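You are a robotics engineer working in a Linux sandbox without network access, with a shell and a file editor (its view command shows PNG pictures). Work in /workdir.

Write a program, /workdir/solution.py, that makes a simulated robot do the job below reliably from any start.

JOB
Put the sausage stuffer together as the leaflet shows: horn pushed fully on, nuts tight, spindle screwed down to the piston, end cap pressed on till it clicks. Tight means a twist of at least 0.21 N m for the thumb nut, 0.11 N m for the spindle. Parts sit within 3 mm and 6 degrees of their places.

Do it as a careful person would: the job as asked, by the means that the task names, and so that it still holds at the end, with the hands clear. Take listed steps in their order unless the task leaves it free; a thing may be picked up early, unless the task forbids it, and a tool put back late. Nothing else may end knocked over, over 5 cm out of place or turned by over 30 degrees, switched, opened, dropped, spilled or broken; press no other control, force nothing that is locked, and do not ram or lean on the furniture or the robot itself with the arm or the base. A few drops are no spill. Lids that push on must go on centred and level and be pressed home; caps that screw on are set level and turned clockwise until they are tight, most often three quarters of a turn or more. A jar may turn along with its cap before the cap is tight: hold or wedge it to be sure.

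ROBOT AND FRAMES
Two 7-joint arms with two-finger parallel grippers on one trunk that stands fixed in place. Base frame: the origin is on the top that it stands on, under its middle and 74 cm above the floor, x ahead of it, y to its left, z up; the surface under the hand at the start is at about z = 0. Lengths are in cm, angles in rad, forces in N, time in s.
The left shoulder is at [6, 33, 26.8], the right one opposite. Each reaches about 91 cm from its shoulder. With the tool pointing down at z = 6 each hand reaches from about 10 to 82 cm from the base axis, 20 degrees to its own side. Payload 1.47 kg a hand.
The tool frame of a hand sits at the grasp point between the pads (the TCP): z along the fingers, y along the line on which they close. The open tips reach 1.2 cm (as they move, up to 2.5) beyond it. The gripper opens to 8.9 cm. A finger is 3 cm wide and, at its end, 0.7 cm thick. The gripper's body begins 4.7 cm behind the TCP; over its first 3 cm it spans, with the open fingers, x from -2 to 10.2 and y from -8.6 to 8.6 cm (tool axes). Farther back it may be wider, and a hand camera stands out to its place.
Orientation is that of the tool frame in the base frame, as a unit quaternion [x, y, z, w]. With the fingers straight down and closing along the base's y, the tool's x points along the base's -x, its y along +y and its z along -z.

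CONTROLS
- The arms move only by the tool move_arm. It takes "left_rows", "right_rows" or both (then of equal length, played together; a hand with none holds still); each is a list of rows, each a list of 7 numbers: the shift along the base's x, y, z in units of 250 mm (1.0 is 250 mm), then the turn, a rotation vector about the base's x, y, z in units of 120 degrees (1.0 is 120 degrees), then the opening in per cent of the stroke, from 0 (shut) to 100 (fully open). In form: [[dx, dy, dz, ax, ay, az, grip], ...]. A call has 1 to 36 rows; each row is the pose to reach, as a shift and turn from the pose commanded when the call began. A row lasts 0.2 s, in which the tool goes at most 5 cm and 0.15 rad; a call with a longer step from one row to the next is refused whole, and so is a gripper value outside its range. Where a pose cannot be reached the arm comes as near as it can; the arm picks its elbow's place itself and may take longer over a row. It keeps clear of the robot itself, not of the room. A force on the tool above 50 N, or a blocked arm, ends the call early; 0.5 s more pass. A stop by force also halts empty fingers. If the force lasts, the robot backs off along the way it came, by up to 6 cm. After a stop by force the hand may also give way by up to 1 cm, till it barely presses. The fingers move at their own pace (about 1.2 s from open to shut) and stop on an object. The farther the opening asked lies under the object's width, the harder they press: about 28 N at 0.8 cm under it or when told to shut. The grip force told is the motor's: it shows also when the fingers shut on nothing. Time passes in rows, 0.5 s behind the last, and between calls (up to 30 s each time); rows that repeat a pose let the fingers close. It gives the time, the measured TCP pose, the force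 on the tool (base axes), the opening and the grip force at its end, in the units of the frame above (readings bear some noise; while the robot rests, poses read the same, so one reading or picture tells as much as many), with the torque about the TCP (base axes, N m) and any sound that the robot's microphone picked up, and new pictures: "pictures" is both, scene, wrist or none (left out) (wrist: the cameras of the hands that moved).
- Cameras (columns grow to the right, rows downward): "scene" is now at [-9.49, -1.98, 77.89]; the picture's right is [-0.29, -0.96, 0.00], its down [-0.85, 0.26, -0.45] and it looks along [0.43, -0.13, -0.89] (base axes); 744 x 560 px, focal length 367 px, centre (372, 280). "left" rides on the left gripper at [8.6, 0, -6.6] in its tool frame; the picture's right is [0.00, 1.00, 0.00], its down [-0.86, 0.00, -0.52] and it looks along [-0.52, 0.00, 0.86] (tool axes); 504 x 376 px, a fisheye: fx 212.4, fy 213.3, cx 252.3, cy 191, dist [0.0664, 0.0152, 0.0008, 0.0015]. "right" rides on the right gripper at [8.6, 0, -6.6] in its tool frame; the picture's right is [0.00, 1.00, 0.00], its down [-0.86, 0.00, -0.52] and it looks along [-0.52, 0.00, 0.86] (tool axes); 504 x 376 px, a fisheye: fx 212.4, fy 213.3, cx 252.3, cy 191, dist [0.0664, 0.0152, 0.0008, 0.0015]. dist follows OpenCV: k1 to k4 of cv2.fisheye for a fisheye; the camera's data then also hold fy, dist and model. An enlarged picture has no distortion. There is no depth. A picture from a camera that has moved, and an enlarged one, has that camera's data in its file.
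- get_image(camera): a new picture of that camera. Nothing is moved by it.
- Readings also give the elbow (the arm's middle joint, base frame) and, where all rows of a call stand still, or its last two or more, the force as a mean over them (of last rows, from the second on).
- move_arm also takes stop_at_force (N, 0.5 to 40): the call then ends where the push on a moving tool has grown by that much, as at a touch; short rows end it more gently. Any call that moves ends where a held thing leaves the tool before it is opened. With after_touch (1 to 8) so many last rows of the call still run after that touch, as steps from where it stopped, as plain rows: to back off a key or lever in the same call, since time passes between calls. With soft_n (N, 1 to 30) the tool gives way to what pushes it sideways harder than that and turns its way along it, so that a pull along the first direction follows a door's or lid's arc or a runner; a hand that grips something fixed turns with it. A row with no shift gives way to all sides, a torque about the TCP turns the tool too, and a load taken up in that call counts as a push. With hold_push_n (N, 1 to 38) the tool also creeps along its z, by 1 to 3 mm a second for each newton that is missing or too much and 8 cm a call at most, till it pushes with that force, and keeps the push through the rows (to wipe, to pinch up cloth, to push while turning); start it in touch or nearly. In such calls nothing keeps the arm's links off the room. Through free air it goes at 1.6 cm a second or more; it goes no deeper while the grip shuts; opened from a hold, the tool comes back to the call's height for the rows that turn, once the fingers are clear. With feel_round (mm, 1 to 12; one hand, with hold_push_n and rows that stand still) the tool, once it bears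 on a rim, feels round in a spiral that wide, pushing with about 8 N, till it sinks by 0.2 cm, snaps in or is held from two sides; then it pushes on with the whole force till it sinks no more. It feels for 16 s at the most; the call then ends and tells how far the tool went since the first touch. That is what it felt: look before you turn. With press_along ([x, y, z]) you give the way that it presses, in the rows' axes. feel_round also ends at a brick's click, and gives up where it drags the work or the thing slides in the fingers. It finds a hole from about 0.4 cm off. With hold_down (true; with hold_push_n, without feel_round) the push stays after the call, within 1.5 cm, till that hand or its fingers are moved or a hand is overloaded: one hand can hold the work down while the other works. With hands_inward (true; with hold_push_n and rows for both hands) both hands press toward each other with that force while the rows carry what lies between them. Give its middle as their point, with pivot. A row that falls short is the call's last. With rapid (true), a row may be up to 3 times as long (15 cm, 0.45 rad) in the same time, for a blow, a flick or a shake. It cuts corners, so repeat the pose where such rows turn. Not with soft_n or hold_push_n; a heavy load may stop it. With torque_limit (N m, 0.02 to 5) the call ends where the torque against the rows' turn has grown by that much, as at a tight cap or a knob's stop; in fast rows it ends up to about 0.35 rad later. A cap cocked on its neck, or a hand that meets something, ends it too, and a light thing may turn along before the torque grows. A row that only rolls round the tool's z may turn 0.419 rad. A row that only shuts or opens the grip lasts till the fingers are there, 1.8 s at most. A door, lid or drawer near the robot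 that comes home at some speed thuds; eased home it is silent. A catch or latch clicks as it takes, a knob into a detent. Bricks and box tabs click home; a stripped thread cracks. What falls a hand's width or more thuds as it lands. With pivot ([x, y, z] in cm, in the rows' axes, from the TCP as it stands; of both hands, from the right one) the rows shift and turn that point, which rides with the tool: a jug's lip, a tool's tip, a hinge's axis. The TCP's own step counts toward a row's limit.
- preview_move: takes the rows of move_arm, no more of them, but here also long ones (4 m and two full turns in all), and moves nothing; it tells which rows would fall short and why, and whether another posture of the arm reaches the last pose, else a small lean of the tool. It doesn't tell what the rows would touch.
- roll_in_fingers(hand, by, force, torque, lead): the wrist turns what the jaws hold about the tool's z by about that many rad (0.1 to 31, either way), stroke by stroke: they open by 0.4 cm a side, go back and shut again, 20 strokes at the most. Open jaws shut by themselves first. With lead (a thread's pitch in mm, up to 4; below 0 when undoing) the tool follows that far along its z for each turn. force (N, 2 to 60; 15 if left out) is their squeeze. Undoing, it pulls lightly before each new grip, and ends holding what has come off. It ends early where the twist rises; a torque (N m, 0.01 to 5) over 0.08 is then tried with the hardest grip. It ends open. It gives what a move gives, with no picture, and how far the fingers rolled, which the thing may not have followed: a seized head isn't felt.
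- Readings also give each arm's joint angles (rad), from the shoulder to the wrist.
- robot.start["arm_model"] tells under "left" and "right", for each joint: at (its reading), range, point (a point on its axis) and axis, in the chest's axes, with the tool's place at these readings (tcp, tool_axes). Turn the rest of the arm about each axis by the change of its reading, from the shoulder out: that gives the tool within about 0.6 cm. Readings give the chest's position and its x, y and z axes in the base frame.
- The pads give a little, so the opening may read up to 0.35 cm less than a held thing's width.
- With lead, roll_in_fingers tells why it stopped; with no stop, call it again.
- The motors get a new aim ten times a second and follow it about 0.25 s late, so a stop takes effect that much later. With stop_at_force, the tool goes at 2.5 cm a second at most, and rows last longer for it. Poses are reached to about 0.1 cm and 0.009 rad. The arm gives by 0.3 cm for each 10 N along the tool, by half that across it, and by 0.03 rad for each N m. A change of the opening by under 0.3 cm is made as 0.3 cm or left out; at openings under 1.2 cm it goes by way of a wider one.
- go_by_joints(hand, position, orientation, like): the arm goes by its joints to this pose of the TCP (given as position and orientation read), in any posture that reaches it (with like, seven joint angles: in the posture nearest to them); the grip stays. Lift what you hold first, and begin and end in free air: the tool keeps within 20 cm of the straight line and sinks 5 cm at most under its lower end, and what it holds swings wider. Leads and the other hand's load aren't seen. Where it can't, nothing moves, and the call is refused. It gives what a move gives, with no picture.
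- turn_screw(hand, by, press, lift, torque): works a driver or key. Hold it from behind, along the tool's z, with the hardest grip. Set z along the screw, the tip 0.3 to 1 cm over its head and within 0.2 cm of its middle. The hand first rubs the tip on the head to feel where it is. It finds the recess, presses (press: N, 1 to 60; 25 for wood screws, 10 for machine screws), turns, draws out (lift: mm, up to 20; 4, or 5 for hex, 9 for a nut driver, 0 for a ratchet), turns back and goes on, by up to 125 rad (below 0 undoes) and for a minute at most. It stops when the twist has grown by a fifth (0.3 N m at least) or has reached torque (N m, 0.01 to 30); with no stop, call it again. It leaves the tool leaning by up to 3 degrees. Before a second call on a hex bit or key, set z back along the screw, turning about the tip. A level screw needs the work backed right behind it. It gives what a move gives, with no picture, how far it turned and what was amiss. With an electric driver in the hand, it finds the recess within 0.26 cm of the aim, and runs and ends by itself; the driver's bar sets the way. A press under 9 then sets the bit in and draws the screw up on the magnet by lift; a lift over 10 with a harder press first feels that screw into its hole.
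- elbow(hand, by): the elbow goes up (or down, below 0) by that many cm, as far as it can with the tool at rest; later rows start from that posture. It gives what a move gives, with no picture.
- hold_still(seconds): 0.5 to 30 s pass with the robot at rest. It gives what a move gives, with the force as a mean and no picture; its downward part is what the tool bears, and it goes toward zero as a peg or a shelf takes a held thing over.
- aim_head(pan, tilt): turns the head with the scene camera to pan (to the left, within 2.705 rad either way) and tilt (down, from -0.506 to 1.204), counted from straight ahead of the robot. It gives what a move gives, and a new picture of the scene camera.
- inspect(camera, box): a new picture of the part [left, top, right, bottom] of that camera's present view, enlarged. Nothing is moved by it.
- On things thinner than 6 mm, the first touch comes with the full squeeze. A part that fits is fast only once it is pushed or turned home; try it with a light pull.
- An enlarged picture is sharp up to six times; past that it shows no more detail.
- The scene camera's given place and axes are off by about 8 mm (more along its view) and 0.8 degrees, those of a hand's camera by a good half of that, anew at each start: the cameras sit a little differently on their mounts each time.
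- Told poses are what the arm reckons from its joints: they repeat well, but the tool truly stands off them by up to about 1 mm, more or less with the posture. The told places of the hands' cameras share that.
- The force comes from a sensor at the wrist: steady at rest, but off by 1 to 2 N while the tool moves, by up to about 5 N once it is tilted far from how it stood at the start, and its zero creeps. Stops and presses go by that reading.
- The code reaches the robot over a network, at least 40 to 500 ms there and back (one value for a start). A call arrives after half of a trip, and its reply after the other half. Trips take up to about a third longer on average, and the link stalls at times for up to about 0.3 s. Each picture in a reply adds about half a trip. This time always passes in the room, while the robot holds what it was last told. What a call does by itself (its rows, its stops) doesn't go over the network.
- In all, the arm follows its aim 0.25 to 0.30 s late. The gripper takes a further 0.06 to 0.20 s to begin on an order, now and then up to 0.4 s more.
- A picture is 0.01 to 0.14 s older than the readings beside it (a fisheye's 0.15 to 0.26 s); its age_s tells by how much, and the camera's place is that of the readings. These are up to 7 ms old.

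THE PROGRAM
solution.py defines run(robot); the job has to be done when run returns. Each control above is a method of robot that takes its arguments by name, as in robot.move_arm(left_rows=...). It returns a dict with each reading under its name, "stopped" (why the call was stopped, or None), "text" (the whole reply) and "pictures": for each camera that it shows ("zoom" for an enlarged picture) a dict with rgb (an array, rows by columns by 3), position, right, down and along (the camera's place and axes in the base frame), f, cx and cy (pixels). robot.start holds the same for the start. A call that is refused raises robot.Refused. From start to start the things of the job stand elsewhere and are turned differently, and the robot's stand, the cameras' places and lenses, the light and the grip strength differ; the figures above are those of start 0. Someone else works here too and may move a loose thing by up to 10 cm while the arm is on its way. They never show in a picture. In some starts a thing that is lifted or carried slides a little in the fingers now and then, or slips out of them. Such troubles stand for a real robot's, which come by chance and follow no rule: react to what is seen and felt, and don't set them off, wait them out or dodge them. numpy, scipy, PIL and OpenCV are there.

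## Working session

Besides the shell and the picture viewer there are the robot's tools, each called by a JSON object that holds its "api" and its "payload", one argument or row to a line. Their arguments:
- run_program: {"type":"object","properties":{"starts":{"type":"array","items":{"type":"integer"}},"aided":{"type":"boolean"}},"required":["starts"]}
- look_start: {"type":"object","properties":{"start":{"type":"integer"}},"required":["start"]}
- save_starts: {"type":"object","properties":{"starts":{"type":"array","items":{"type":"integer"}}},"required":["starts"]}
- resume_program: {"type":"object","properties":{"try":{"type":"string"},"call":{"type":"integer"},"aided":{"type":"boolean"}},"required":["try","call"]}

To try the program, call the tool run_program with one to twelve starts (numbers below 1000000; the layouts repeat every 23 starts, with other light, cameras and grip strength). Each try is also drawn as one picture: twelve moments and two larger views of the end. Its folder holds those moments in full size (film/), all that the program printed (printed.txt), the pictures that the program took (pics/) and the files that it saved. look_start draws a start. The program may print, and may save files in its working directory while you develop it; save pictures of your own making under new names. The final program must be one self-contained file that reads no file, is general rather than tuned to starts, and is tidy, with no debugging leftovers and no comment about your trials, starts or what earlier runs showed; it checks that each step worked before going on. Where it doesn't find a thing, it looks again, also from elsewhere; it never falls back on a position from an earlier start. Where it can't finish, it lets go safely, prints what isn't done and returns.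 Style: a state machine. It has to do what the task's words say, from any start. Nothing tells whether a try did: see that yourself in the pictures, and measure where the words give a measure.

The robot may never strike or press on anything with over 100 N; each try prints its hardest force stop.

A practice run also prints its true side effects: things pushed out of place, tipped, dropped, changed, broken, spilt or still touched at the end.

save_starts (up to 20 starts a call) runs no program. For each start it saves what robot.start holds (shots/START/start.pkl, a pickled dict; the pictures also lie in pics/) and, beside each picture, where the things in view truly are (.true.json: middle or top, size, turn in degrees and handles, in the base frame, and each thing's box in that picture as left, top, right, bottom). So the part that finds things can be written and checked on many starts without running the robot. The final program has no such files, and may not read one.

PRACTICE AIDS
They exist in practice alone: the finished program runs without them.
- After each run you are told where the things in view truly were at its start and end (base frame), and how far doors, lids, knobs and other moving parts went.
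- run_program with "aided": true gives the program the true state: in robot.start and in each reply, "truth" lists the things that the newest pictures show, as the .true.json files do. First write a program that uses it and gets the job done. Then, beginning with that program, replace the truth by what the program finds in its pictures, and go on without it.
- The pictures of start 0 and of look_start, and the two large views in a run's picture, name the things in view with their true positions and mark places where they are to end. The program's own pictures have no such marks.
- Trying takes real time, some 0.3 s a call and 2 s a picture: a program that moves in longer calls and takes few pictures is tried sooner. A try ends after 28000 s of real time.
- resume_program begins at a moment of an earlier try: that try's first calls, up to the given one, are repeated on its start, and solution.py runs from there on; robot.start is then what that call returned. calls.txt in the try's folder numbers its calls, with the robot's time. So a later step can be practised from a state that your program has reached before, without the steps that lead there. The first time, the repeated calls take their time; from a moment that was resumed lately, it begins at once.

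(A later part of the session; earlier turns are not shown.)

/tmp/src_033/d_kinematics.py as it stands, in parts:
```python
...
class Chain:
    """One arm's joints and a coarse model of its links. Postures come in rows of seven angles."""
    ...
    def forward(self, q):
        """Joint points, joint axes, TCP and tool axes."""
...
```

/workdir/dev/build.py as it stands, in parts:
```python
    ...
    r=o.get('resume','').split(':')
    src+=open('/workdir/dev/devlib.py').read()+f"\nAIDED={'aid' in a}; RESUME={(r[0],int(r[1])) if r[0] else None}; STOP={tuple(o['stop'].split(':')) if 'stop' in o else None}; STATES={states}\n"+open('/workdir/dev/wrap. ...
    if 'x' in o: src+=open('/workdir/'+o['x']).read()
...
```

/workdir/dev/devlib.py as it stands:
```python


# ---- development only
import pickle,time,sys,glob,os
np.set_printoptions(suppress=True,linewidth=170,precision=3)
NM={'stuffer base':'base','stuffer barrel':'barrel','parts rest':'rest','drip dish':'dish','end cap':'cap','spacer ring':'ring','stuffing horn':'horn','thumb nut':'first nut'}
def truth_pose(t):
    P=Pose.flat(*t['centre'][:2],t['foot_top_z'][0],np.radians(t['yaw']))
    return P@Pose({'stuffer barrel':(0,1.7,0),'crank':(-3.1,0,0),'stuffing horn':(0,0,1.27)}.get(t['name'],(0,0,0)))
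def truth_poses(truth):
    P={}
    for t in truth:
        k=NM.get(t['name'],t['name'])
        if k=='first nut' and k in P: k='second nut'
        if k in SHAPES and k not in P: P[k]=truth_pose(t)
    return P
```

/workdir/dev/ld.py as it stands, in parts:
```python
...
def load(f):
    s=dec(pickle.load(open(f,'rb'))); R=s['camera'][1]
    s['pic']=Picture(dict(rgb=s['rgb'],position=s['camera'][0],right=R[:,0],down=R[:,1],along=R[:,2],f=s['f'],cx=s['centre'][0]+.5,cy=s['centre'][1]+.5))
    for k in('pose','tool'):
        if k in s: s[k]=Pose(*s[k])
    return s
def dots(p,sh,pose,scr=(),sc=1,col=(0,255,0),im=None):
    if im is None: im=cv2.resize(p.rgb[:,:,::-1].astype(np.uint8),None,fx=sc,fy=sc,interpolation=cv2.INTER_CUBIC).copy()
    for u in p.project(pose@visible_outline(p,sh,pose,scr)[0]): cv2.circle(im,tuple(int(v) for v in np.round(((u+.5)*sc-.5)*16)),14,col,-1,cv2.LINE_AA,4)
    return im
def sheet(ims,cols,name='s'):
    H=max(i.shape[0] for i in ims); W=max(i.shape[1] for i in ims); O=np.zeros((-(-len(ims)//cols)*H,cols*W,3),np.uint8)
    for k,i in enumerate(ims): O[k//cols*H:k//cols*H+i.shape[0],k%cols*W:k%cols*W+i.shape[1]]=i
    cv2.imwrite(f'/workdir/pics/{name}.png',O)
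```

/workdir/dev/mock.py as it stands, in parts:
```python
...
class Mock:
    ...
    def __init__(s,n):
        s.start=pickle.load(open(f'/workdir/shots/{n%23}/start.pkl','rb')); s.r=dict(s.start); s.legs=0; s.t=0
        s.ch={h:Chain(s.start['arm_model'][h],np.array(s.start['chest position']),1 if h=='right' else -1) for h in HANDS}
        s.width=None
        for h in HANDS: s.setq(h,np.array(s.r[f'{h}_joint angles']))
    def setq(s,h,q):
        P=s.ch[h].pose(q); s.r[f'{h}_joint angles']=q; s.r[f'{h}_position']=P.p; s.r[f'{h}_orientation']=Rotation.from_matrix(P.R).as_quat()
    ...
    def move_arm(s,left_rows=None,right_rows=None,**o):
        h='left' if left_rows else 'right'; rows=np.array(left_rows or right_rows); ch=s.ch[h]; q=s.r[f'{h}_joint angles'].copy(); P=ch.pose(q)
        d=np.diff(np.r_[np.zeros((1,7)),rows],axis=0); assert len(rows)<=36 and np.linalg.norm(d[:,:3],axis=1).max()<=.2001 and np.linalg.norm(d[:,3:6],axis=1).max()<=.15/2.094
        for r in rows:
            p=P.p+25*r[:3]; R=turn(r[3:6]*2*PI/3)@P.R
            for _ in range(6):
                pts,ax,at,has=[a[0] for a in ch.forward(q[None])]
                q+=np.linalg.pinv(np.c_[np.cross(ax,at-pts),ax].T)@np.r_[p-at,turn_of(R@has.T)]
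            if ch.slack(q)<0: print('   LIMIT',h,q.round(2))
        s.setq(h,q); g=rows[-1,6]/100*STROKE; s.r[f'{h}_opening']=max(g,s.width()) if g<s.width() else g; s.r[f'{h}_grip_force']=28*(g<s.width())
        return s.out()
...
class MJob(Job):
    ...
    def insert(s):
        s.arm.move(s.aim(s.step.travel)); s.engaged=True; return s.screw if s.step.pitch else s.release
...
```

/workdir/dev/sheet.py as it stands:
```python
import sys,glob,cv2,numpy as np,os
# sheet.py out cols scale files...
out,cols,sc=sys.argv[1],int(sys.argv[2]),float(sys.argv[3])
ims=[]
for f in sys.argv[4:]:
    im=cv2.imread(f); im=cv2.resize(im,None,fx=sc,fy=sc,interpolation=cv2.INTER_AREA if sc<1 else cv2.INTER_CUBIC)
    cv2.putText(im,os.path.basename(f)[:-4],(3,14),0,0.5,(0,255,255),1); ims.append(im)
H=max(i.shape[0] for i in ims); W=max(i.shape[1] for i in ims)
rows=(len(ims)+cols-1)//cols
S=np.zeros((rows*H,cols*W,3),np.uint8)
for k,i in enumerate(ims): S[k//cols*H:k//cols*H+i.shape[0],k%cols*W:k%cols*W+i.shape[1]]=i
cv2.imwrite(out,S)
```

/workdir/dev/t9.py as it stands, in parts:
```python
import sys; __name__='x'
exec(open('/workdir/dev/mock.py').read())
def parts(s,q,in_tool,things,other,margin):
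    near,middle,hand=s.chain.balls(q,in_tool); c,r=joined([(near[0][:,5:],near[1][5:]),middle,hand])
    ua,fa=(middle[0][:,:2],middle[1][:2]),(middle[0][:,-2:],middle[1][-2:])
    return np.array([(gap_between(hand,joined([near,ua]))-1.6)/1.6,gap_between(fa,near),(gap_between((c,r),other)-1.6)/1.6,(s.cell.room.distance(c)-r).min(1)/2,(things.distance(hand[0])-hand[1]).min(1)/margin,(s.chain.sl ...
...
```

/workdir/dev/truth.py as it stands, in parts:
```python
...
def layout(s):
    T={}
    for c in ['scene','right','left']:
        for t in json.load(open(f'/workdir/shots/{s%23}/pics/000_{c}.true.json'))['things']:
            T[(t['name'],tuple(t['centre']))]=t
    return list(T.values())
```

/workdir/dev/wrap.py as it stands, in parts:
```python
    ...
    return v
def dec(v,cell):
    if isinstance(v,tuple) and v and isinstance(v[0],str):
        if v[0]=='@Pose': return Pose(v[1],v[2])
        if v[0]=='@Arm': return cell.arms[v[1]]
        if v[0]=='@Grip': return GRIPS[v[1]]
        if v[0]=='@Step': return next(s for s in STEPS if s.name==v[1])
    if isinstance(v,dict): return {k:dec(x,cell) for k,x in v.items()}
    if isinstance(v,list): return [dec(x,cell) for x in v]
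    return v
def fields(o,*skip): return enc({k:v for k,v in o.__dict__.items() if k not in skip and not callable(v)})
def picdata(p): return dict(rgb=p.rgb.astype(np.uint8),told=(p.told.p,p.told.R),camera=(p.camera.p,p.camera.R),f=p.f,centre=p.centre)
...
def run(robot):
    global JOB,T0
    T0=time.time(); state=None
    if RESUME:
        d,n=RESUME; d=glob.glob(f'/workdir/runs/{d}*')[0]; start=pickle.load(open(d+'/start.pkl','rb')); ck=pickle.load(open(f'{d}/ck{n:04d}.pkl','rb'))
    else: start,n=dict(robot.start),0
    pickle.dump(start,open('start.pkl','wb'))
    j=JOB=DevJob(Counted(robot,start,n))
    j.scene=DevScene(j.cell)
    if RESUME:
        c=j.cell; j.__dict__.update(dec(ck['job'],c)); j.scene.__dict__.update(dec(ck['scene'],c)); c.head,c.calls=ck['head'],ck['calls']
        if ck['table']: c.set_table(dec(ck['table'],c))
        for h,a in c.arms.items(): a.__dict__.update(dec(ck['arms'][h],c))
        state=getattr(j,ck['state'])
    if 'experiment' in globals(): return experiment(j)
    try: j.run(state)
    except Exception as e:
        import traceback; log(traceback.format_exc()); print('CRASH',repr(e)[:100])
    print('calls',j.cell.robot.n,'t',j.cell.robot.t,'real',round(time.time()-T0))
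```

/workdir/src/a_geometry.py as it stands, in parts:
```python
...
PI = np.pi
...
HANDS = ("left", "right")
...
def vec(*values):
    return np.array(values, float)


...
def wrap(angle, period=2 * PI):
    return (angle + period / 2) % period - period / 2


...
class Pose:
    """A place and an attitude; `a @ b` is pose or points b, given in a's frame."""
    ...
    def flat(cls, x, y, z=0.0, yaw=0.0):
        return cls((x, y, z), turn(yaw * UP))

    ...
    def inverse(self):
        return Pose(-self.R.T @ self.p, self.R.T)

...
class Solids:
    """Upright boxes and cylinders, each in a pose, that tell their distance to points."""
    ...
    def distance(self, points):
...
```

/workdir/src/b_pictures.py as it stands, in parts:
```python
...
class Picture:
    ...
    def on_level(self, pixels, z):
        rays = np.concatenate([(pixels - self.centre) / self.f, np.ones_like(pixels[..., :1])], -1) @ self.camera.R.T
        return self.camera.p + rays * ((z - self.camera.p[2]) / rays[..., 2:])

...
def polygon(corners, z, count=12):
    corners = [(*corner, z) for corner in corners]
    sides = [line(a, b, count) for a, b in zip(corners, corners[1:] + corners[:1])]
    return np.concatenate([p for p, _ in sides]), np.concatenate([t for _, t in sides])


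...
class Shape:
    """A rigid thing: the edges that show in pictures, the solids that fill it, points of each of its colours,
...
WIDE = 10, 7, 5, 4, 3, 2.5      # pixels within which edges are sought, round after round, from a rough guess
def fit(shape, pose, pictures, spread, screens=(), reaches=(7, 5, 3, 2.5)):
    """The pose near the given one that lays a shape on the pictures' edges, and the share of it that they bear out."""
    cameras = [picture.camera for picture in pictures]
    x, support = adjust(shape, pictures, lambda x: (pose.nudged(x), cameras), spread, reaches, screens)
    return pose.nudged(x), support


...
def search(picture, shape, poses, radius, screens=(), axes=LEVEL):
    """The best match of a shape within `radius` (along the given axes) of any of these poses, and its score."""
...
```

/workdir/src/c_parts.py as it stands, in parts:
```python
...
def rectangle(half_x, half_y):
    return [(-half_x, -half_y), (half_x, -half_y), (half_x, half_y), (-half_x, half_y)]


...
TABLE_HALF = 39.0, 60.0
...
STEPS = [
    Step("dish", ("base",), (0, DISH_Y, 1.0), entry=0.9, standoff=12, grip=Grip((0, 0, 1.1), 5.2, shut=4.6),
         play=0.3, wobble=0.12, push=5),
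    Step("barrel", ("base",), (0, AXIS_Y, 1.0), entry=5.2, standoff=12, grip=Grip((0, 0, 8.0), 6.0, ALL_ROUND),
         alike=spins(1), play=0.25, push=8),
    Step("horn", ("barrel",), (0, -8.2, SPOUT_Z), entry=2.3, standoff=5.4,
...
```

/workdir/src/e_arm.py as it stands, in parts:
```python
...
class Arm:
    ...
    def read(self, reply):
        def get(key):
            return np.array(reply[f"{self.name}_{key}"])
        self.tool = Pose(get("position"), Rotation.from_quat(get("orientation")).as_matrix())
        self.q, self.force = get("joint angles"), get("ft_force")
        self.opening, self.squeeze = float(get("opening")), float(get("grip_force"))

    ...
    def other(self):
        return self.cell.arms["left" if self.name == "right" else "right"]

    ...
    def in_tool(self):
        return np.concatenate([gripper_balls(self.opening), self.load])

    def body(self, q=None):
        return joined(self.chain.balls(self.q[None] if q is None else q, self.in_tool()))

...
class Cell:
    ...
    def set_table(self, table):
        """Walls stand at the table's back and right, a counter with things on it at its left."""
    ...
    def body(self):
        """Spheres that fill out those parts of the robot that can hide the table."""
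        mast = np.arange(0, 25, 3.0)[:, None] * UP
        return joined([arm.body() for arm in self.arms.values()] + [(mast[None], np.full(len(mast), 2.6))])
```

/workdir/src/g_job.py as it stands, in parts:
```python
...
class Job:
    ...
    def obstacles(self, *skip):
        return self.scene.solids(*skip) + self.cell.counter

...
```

```bash
cd /workdir; export OMP_NUM_THREADS=1; cat dev/t9.py | head -40; cat > dev/rs.py <<'EOF'
"""restore(run_start, n) -> Job on a Mock robot, at that checkpoint"""
import sys; _a=sys.argv; sys.argv=['x']; __name__='lib'
exec(open('/workdir/dev/mock.py').read()); sys.argv=_a
GRIPS=[g for s in STEPS for g in (s.grip,)+s.spare]
_w=open('/workdir/dev/wrap.py').read(); exec(_w[_w.index('def dec('):_w.index('def fields')])
def restore(d,n,cls=Job):
    d=glob.glob(f'/workdir/runs/{d}*')[0]; r=Mock(0); r.start=pickle.load(open(d+'/start.pkl','rb')); r.r=dict(r.start); ck=pickle.load(open(f'{d}/ck{n:04d}.pkl','rb'))
    r.ch={h:Chain(r.start['arm_model'][h],np.array(r.start['chest position']),1 if h=='right' else -1) for h in HANDS}
    j=cls(r); c=j.cell; j.__dict__.update(dec(ck['job'],c)); j.scene.__dict__.update(dec(ck['scene'],c)); c.head,c.calls=ck['head'],ck['calls']; c.set_table(dec(ck['table'],c)); j.log=[]; r.width=lambda:j.grip.width
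    for h,a in c.arms.items(): a.__dict__.update(dec(ck['arms'][h],c)); r.setq(h,a.q); r.r[h+'_opening']=a.opening; r.r[h+'_grip_force']=a.squeeze
    return j
EOF
cat > /tmp/a.py <<'EOF'
exec(open('/workdir/dev/rs.py').read()); np.set_printoptions(precision=2,suppress=True,linewidth=200)
g=Mock.go_by_joints
def go(s,hand,position,like,orientation): print('   go',hand,np.array(like),np.array(position)); return g(s,hand,position,like,orientation)
Mock.go_by_joints=go
for d,n,st,m in (('034_start125',238,'carry',241),('034_start125',242,'carry',243),('034_start134',168,'brace',170),('034_start134',272,'carry',274)):
    j=restore(d,n); print(d,n,{h:a.q for h,a in j.cell.arms.items()})
    k=[0]
    class Stop(Exception): pass
    def lim(s,**kw):
        if j.cell.calls-c0>m-n: raise Stop
        return go(s,**kw)
    Mock.go_by_joints=lim; c0=j.cell.calls
    try: getattr(j,st)()
    except (Stop,Trouble): pass
    print('  really',{h:(a.q,a.tool.p) for h,a in restore(d,m).cell.arms.items()})
EOF
python /tmp/a.py
```

```text
import sys; __name__='x'
exec(open('/workdir/dev/mock.py').read())
def parts(s,q,in_tool,things,other,margin):
    near,middle,hand=s.chain.balls(q,in_tool); c,r=joined([(near[0][:,5:],near[1][5:]),middle,hand])
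    ua,fa=(middle[0][:,:2],middle[1][:2]),(middle[0][:,-2:],middle[1][-2:])
    return np.array([(gap_between(hand,joined([near,ua]))-1.6)/1.6,gap_between(fa,near),(gap_between((c,r),other)-1.6)/1.6,(s.cell.room.distance(c)-r).min(1)/2,(things.distance(hand[0])-hand[1]).min(1)/margin,(s.chain.slack(q)-.01)/.08]).T
def setup(n,name):
    r=Mock(n); j=MJob(r); j.scene=MScene(j.cell); j.log=[]; r.width=lambda:j.grip.width; j.scene.truth=truth_poses(layout(n)); j.scene.find(None)
    while j.step.name!=name: s=j.todo.pop(0); j.scene.mount(s.name,j.scene.poses[s.partners[0]]@Pose(s.seat))
    return j
def why(j,arm,t,opening,tag=''):
    q,f=arm.chain.postures(np.tile(t.p,(7,1)),np.tile(t.R,(7,1,1)),SWIVELS)
    s=parts(arm,q,gripper_balls(opening),Solids(j.obstacles(j.step.name)),arm.other.column(),.8); b=np.argmax(s.min(1)-99*~f)
    if s[b].min()>-.3 and f[b]: print(arm.name,tag,'lean %.2f yaw %.0f'%(PI-t.tilt,np.degrees(tool_yaw(t))),s[b].round(1),q[b].round(1))
034_start125 238 {'left': array([ 0.34, -0.9 ,  0.  ,  2.  ,  0.01,  2.  ,  0.5 ]), 'right': array([-0.13, -0.25,  0.31,  2.42,  0.1 ,  0.96, -1.72])}
   go right [ 0.29 -0.12  0.15  2.24  0.05  1.01 -1.74] [ 44.27 -14.18  20.34]
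   go right [ 0.71  0.01 -0.01  2.07  0.01  1.06 -1.77] [41.61 -2.59 21.43]
   go right [ 1.15  0.    0.    2.07  0.01  1.07 -1.79] [24.87  9.64 21.72]
  really {'left': (array([ 0.34, -0.9 ,  0.  ,  2.  ,  0.01,  2.  ,  0.5 ]), array([21.  , 27.49, 47.19])), 'right': (array([ 0.63,  0.01,  0.52,  2.06,  0.01,  1.08, -1.78]), array([24.84,  9.67, 21.78]))}
034_start125 242 {'left': array([ 0.34, -0.9 ,  0.  ,  2.  ,  0.01,  2.  ,  0.5 ]), 'right': array([ 0.63, -0.04,  0.51,  1.96,  0.03,  1.22, -1.8 ])}
   go right [ 1.15  0.    0.    2.07  0.01  1.07 -1.79] [24.87  9.64 21.72]
  really {'left': (array([ 0.34, -0.9 ,  0.  ,  2.  ,  0.01,  2.  ,  0.5 ]), array([21.01, 27.48, 47.19])), 'right': (array([ 0.63,  0.  ,  0.52,  2.07,  0.01,  1.07, -1.78]), array([24.9 ,  9.62, 21.65]))}
034_start134 168 {'left': array([ 1.33, -0.9 ,  0.02,  2.  ,  0.02,  2.  ,  0.9 ]), 'right': array([ 1.16,  0.11,  0.15,  2.13, -0.28,  0.85, -1.7 ])}
   go left [ 0.94 -1.19 -0.03  1.85  0.02  2.44  0.59] [ 5.19 34.51 50.  ]
  really {'left': (array([ 0.01, -1.14, -0.07,  1.85, -0.01,  2.45, -0.38]), array([ 5.16, 34.49, 50.02])), 'right': (array([ 1.16,  0.11,  0.15,  2.13, -0.28,  0.85, -1.7 ]), array([22.31, 13.46, 16.08]))}
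034_start134 272 {'left': array([ 0.84,  0.25,  0.68,  1.92, -0.18,  1.03,  0.81]), 'right': array([ 1.04, -0.09,  0.01,  0.69, -0.01,  2.01, -1.78])}
   go right [ 0.35 -0.5   0.    1.35 -0.    2.   -1.78] [ 30.   -24.24  62.04]
   go right [-0.35 -0.9   0.    2.    0.    2.   -1.78] [ 20.99 -38.47  47.23]
  really {'left': (array([ 0.84,  0.25,  0.68,  1.92, -0.18,  1.03,  0.81]), array([ 11.34, -18.57,  18.37])), 'right': (array([ 0.36, -0.5 , -0.01,  1.35, -0.01,  2.  , -1.78]), array([ 30.01, -24.24,  62.  ]))}
```

```bash
cd /workdir; export OMP_NUM_THREADS=1; sed -n '/#276/,/piston align/p' runs/034_start134/log.txt | cut -c1-150; cat > /tmp/a.py <<'EOF'
exec(open('/workdir/dev/rs.py').read()); np.set_printoptions(precision=2,suppress=True,linewidth=200)
exec(open('/workdir/dev/t9.py').read().split('\n',2)[2])
g=Mock.go_by_joints
def go(s,hand,position,like,orientation):
    a=j.cell.arms[hand]; way=np.linspace(a.q,like,12); P=parts(a,way,a.in_tool(),Solids(j.obstacles()),a.other.body(),2.5); T=a.chain.forward(way)[2]
    print('   go',hand,np.array(like),np.array(position),'safety',P.min(0),'z',T[:,2].round()); return g(s,hand,position,like,orientation)
Mock.go_by_joints=go
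for d,n,st in (('034_start134',272,'carry'),('034_start134',275,'carry'),('034_start134',277,'carry')):
    j=restore(d,n); print(d,n,{h:a.q for h,a in j.cell.arms.items()}); getattr(j,st)()
EOF
python /tmp/a.py; sed -n 272,284p runs/034_start134/calls.txt
```

```text
#276 t=415 real=649 piston recover left
#277 t=416 real=650 piston seek left
#277 t=416 real=650 piston carry left
#281 t=436 real=681 piston align left
034_start134 272 {'left': array([ 0.84,  0.25,  0.68,  1.92, -0.18,  1.03,  0.81]), 'right': array([ 1.04, -0.09,  0.01,  0.69, -0.01,  2.01, -1.78])}
   go right [ 0.35 -0.5   0.    1.35 -0.    2.   -1.78] [ 30.   -24.24  62.04] safety [17.05 26.   -0.92 -2.76 20.52  9.17] z [72. 71. 70. 70. 69. 68. 67. 66. 65. 64. 63. 62.]
   go right [-0.35 -0.9   0.    2.    0.    2.   -1.78] [ 20.99 -38.47  47.23] safety [10.07 20.45 -3.19 -2.55 19.8  13.66] z [62. 61. 60. 58. 57. 56. 55. 53. 52. 50. 49. 47.]
   go left [ 0.59 -0.42  0.    2.48  0.    1.08  0.86] [34.64 13.83 21.69] safety [13.82 14.37 -3.15  1.69  0.54  8.37] z [18. 18. 19. 19. 19. 20. 20. 21. 21. 22. 22. 22.]
034_start134 275 {'left': array([ 0.84,  0.24,  0.68,  1.92, -0.18,  1.04,  0.81]), 'right': array([ 0.36, -0.5 , -0.01,  1.35, -0.01,  2.  , -1.78])}
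   go right [-0.35 -0.9   0.    2.    0.    2.   -1.78] [ 20.99 -38.47  47.23] safety [10.07 20.45 -3.06 -2.7  19.8  13.71] z [62. 61. 60. 58. 57. 56. 54. 53. 52. 50. 49. 47.]
   go left [ 0.59 -0.42  0.    2.48  0.    1.08  0.86] [34.64 13.83 21.69] safety [13.82 14.37 -3.02  1.64  0.56  8.37] z [19. 19. 19. 19. 20. 20. 21. 21. 21. 22. 22. 22.]
034_start134 277 {'left': array([ 0.84,  0.24,  0.68,  1.91, -0.18,  1.04,  0.81]), 'right': array([ 0.36, -0.5 , -0.01,  1.35, -0.01,  2.  , -1.78])}
   go right [ 0.36 -0.24  0.    0.94 -0.    1.98 -1.77] [ 36.09 -21.54  68.83] safety [17.1  25.95 -0.81 -2.7  20.52 12.29] z [62. 63. 63. 64. 65. 65. 66. 67. 67. 68. 68. 69.]
   go right [ 1.05 -0.1   0.    0.7   0.    2.   -1.78] [23.16 -3.11 71.9 ] safety [18.14 27.58 -0.81 -1.5  20.77  9.28] z [69. 69. 69. 70. 70. 70. 71. 71. 71. 71. 72. 72.]
   go left [ 0.54 -0.45  0.05  2.45  0.    1.15  0.9 ] [34.19 14.09 23.76] safety [14.15 14.87  2.18  1.64  1.24  8.77] z [19. 19. 20. 20. 21. 21. 22. 23. 23. 23. 24. 24.]
   go left [ 0.59 -0.42  0.    2.48  0.    1.08  0.86] [34.64 13.83 21.69] safety [13.82 14.37 13.61  8.11  0.91  8.37] z [24. 24. 23. 23. 23. 23. 23. 22. 22. 22. 22. 22.]
272 412.3 s move_arm
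273 414.0 s go_by_joints
274 415.1 s move_arm
275 416.2 s move_arm
276 430.8 s go_by_joints
277 433.2 s go_by_joints
278 435.1 s go_by_joints
279 436.1 s go_by_joints
280 436.9 s move_arm
281 438.3 s move_arm
282 438.5 s inspect
283 438.8 s inspect
284 439.7 s inspect
```

```bash
cd /workdir; export OMP_NUM_THREADS=1; cat > /tmp/a.py <<'EOF'
exec(open('/workdir/dev/rs.py').read()); np.set_printoptions(precision=2,suppress=True,linewidth=200)
j=restore('034_start134',275); a=j.cell.arms['right']; print(j.cell.table.p,j.cell.table.yaw)
for q in (a.q,vec(1.04,-.09,0,.69,0,2,-1.78),vec(-.35,-.9,0,2,0,2,-1.78)):
    c,r=a.body(q[None]); d=j.cell.room.distance(c)[0]-r; d[:5]=99; i=d.argmin(); print(q,i,c[0,i],r[i],d[i])
EOF
python /tmp/a.py; python dev/sheet.py pics/s.png 2 0.45 runs/034_start134/v001*survey.jpg runs/034_start134/v00[56]*survey.jpg
```

```text
[33. 15.  0.] 0.0
[ 0.36 -0.5  -0.01  1.35 -0.01  2.   -1.78] 20 [ -4.69 -46.    60.84] 4.4 -5.403467371929787
[ 1.04 -0.09  0.    0.69  0.    2.   -1.78] 20 [ 11.26 -40.46  60.87] 4.4 0.13745326192390017
[-0.35 -0.9   0.    2.    0.    2.   -1.78] 66 [ 19.99 -42.28  58.26] 2.0 0.7236691691358317
```

View /workdir/pics/s.png

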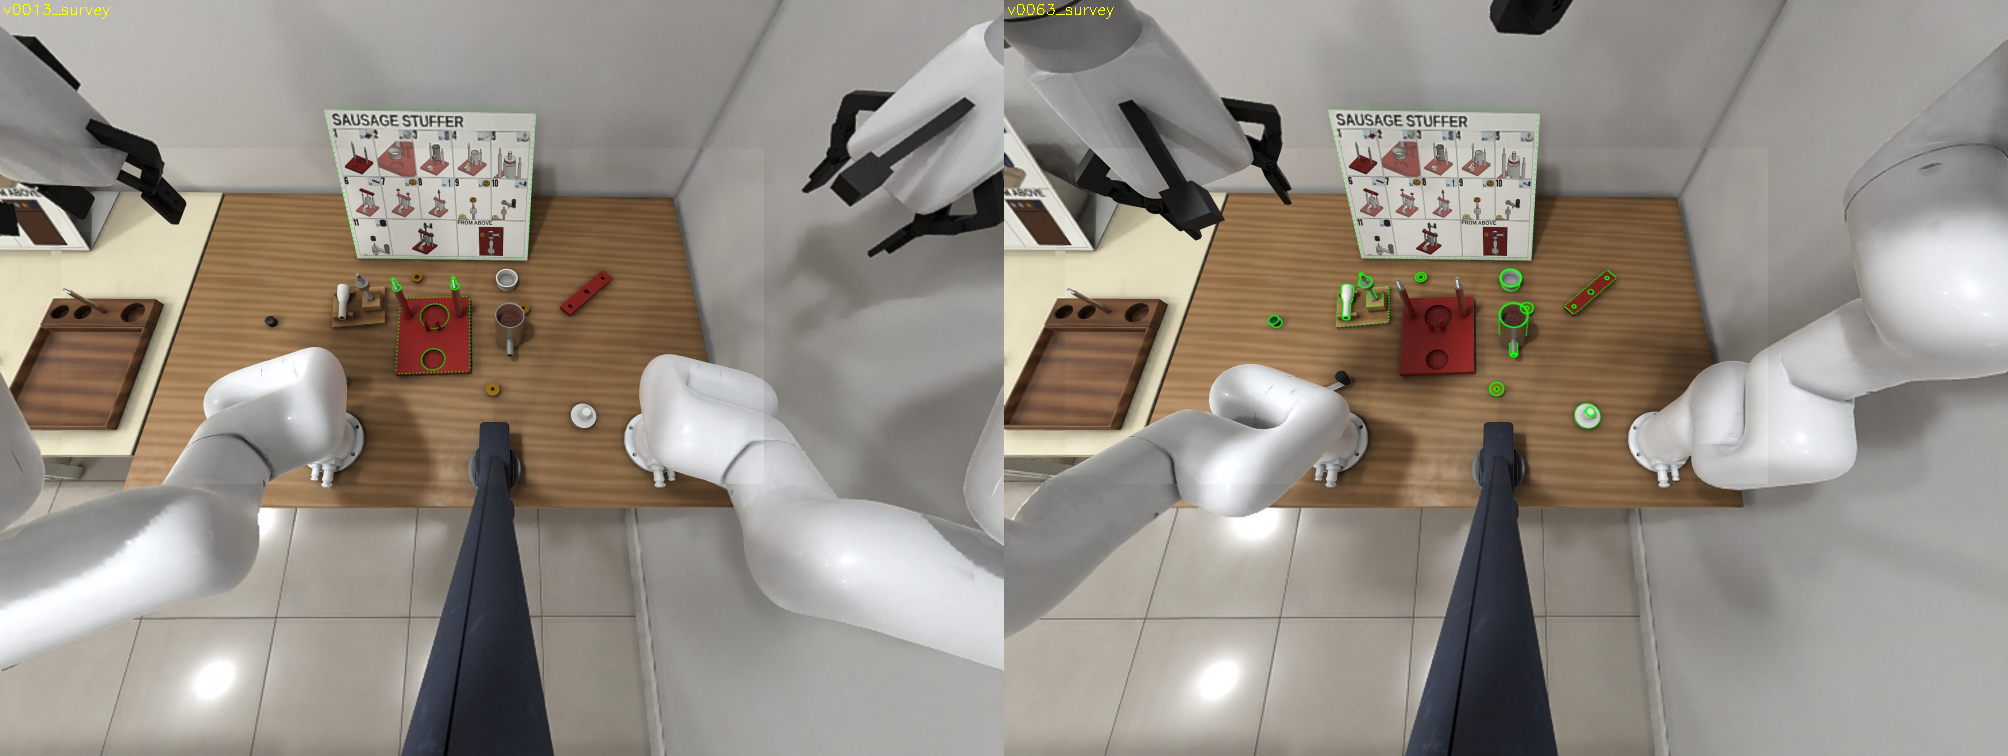

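```bash
cd /workdir; export OMP_NUM_THREADS=1; cat > /tmp/a.py <<'EOF'
exec(open('/workdir/dev/ld.py').read()); sys.path.insert(0,'/workdir/dev'); from truth import layout
TABLE=Shape([polygon(rectangle(*TABLE_HALF),0,60)],[],PI); ims=[]
for d in sorted(glob.glob('/workdir/runs/034_start*')):
    fs=sorted(glob.glob(d+'/m*.pkl'))
    if len(fs)<2: continue
    s=load(fs[1]); p=s['pic']; t=s['table']; n=int(d[-3:])
    Q=search(p,TABLE,[t@Pose.flat(0,0,0,y) for y in np.linspace(-.04,.04,9)],8)[0]; Q,sup=fit(TABLE,Q,[p],(2,2,0,0,0,.02),reaches=WIDE)
    L=truth_poses(layout(n))['leaflet']
    print(n,t.p.round(1),np.degrees(t.yaw).round(1),Q.p.round(1),np.degrees(Q.yaw).round(1),round(sup,2),'leaflet in table',(Q.inverse()@L).p.round(1))
    if n in(134,125): im=dots(p,TABLE,t,col=(0,0,255)); im=dots(p,TABLE,Q,im=im); ims.append(cv2.resize(cv2.dilate(im,np.ones((3,3)))[300:1250,100:2000],None,fx=.5,fy=.5,interpolation=cv2.INTER_AREA))
sheet(ims,2)
EOF
python /tmp/a.py
```

```text
124 [ 32.2 -11.4   0. ] 1.0 [ 32.3 -13.    0. ] 0.3 0.27 leaflet in table [28.1  0.4  0. ]
125 [33.8 12.6  0. ] 1.0 [32.1 12.1  0. ] 0.1 0.49 leaflet in table [28.1  4.6  0. ]
126 [ 32.7 -18.6   0. ] -1.0 [ 32.6 -17.9   0. ] 0.3 0.51 leaflet in table [28.  -0.2  0. ]
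127 [33.  5.  0.] 0.0 [32.4  2.2  0. ] 0.5 0.39 leaflet in table [28.9 -2.6  0. ]
128 [ 33.8 -12.6   0. ] -1.0 [ 32.4 -12.9   0. ] 0.0 0.34 leaflet in table [26.8  1.5  0. ]
130 [33. -7.  0.] 0.0 [32.1 -7.9  0. ] -0.0 0.37 leaflet in table [28.9 -2.2  0. ]
131 [26.9 -4.5  0. ] -1.0 [27.3 -2.7  0. ] 0.5 0.28 leaflet in table [28.8  0.6  0. ]
132 [32. -9.  0.] 0.0 [32.3 -7.8  0. ] 0.4 0.35 leaflet in table [26.9  1.8  0. ]
134 [33. 15.  0.] 0.0 [32.4 12.6  0. ] 0.6 0.39 leaflet in table [28.7  0.2  0. ]
135 [33.  5.  0.] 0.0 [32.3  2.2  0. ] 0.4 0.39 leaflet in table [28.3 -0.3  0. ]
```

View /workdir/pics/s.png

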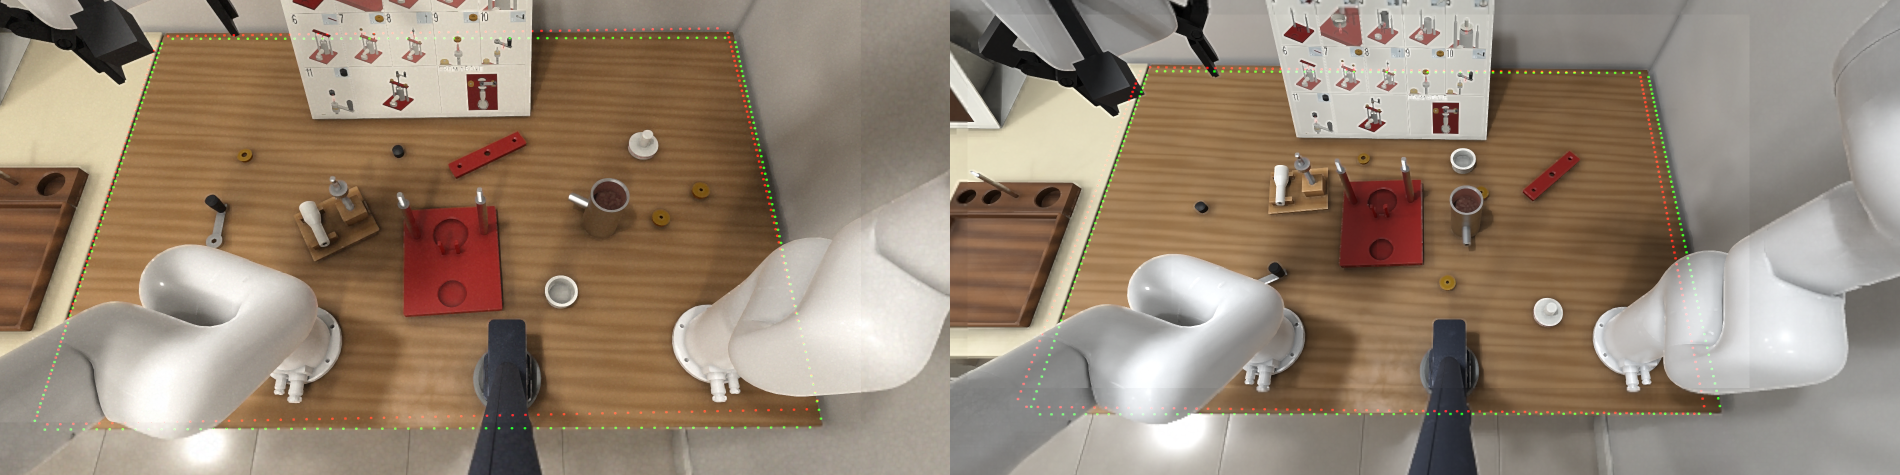

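```bash
cd /workdir; export OMP_NUM_THREADS=1; for n in 126 127 130; do echo == $n; grep -B2 -A5 "TROUBLE the fingers\|held thing left" runs/034_start$n/log.txt | grep -v "seek\|recover\|^--" | cut -c1-190 | uniq | head -36; done; grep -h "hunt found\|survey found" runs/034_start131/log.txt | cut -c1-100 | sed -n '3,8p'; python - <<'EOF'
exec(open('/workdir/dev/ld.py').read())
s=load(sorted(glob.glob('/workdir/runs/034_start134/m*.pkl'))[1]); p=s['pic']
for u in((1410,1180),(1440,1600)): print(p.on_level(vec(*u),-74))
EOF
python dev/sheet.py pics/s.png 5 0.6 $(ls runs/034_start131/*hunt.jpg | head -10)
```

```text
== 126
   #240 see_lying sup 0.83 d [-0.05  0.01  0.  ] [0. 0. 0.] at [ 45.6  -62.62   0.  ] 0.0
   #241 move_arm right stop_at_force=8.0 ->  [ 45.62 -62.64   5.42] F [0.3, -0.3, 0.1] M [0.05, 0.03, 0.01] open 3.17 0.1
   #243 move_arm right  ->  row 5 (right hand): the held thing left the tool [ 45.63 -62.58  12.84] F [0.2, -0.4, 0.0] M [0.07, 0.02, 0.0] open 0.0 21.4
   TROUBLE the fingers don't hold it (they are 0.0 cm apart)
#245 t=366 real=566 piston hunt right
   #249 hunt found {'piston': (46.2, -62.9, 0.0, 0, 0)} lost []
   #256 move_arm right stop_at_force=8.0 ->  [ 46.15 -62.93   5.43] F [0.2, -0.3, 0.1] M [0.06, 0.03, 0.0] open 3.2 0.1
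#258 t=387 real=585 piston carry right
   #261 go_by_joints right position=[ 39.84 -15.29  21.73] like=[ 0.48 -0.28  0.    2.36  0.    1.06  1.69] orientation=[ 0.82 -0.57 -0.   -0.  ] -> stopped (right hand): the held thing left
   TROUBLE the right arm left its route: stopped (right hand): the held thing left the tool; the commanded pose is now the measured one
#263 t=396 real=594 piston hunt right
   #267 hunt found {'piston': (39.6, -5.6, 0.0, 0, 0)} lost []
   #297 see_lying sup 0.79 d [-0.02  0.03  0.  ] [ 0.  0. -0.] at [ 40.25 -40.36   0.  ] 72.5
   #298 move_arm right stop_at_force=8.0 ->  [ 40.24 -40.4    2.67] F [0.2, -0.3, 0.0] M [0.04, 0.02, 0.02] open 4.57 0.0
   #300 move_arm right  ->  row 5 (right hand): the held thing left the tool [ 40.21 -40.38  10.09] F [0.3, -0.2, -0.3] M [0.03, 0.05, 0.01] open 0.0 16.2
   TROUBLE the fingers don't hold it (they are 0.0 cm apart)
#302 t=454 real=660 crossbar hunt right
   #306 hunt found {'crossbar': (40.2, -40.1, 0.0, 72, 0)} lost []
   #427 see_lying sup 0.91 d [ 0.03 -0.01  0.  ] [0. 0. 0.] at [28.23 -1.74  0.8 ] -75.5
   #428 move_arm right stop_at_force=8.0 ->  [28.25 -1.72 10.59] F [0.2, -0.3, -0.6] M [0.04, 0.04, 0.02] open 4.18 0.0
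   #430 move_arm right  ->  row 5 (right hand): the held thing left the tool [28.21 -1.76 18.41] F [0.2, -0.3, -0.9] M [0.05, 0.03, 0.02] open 0.0 22.1
   TROUBLE the fingers don't hold it (they are 0.0 cm apart)
#432 t=944 real=1268 spindle hunt right
   #436 hunt found {} lost ['spindle']
== 127
   #104 move_arm left stop_at_force=8.0 ->  [34.49  4.17 16.64] F [0.1, 0.0, -3.3] M [-0.01, 0.01, 0.0] open 5.97 27.8
#104 t=152 real=264 barrel insert left
   #105 move_arm left stop_at_force=8.0 soft_n=1.5 ->  row 14 (left hand): the held thing left the tool [34.47  4.19 13.64] F [0.3, -0.1, -0.3] M [0.0, 0.05, -0.01] open 3.35 1.6
   TROUBLE the fingers don't hold it (they are 3.4 cm apart)
#107 t=158 real=269 barrel regrip left
   #108 see_on_seat sup 0.73 d [-0.01  0.04 -2.64] [ 0.   0.  -0.1] at [34.47  4.11  0.97] -87.9
   #110 move_arm left stop_at_force=8.0 ->  [34.42  4.14 11.01] F [0.1, 0.0, -0.1] M [-0.01, 0.02, 0.0] open 7.37 0.1
#111 t=164 real=275 barrel insert left
== 130
   #302 see_lying sup 0.83 d [ 0.02 -0.02  0.  ] [ 0.  0. -0.] at [ 42.33 -38.49   0.  ] 77.4
   #303 move_arm right stop_at_force=8.0 ->  [ 42.35 -38.55   2.65] F [1.0, -0.2, 0.0] M [0.03, 0.15, 0.0] open 4.6 0.0
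   #305 move_arm right  ->  row 5 (right hand): the held thing left the tool [ 42.3  -38.56  10.05] F [0.7, -0.2, -0.2] M [0.02, 0.11, -0.01] open 0.0 16.4
   TROUBLE the fingers don't hold it (they are 0.0 cm apart)
#307 t=446 real=648 crossbar hunt right
   #311 hunt found {'crossbar': (42.5, -38.4, 0.0, 73, 0)} lost []
   #433 see_lying sup 0.89 d [0.01 0.02 0.  ] [0. 0. 0.] at [20.15  8.82  0.8 ] -100.8
   #434 move_arm left stop_at_force=8.0 ->  [20.17  8.81 10.58] F [-0.8, -0.6, 0.1] M [0.07, -0.13, 0.0] open 4.16 0.0
   #436 move_arm left  ->  row 5 (left hand): the held thing left the tool [20.12  8.85 18.44] F [-1.4, -0.6, 0.7] M [0.1, -0.2, -0.01] open 0.0 14.6
   TROUBLE the fingers don't hold it (they are 0.0 cm apart)
#438 t=1060 real=1410 spindle hunt left
   #442 hunt found {} lost ['spindle']
   #64 hunt found {} lost ['barrel', 'piston']
   #68 hunt found {} lost ['barrel', 'piston']
   #74 hunt found {'piston': (21.1, -47.9, 0.0, 0, 0)} lost ['barrel']
   #79 hunt found {} lost ['barrel']
   #83 hunt found {} lost ['barrel']
   #89 hunt found {} lost ['barrel']
[-10.685 -51.283 -74.   ]
[-66.152 -49.035 -74.   ]
```

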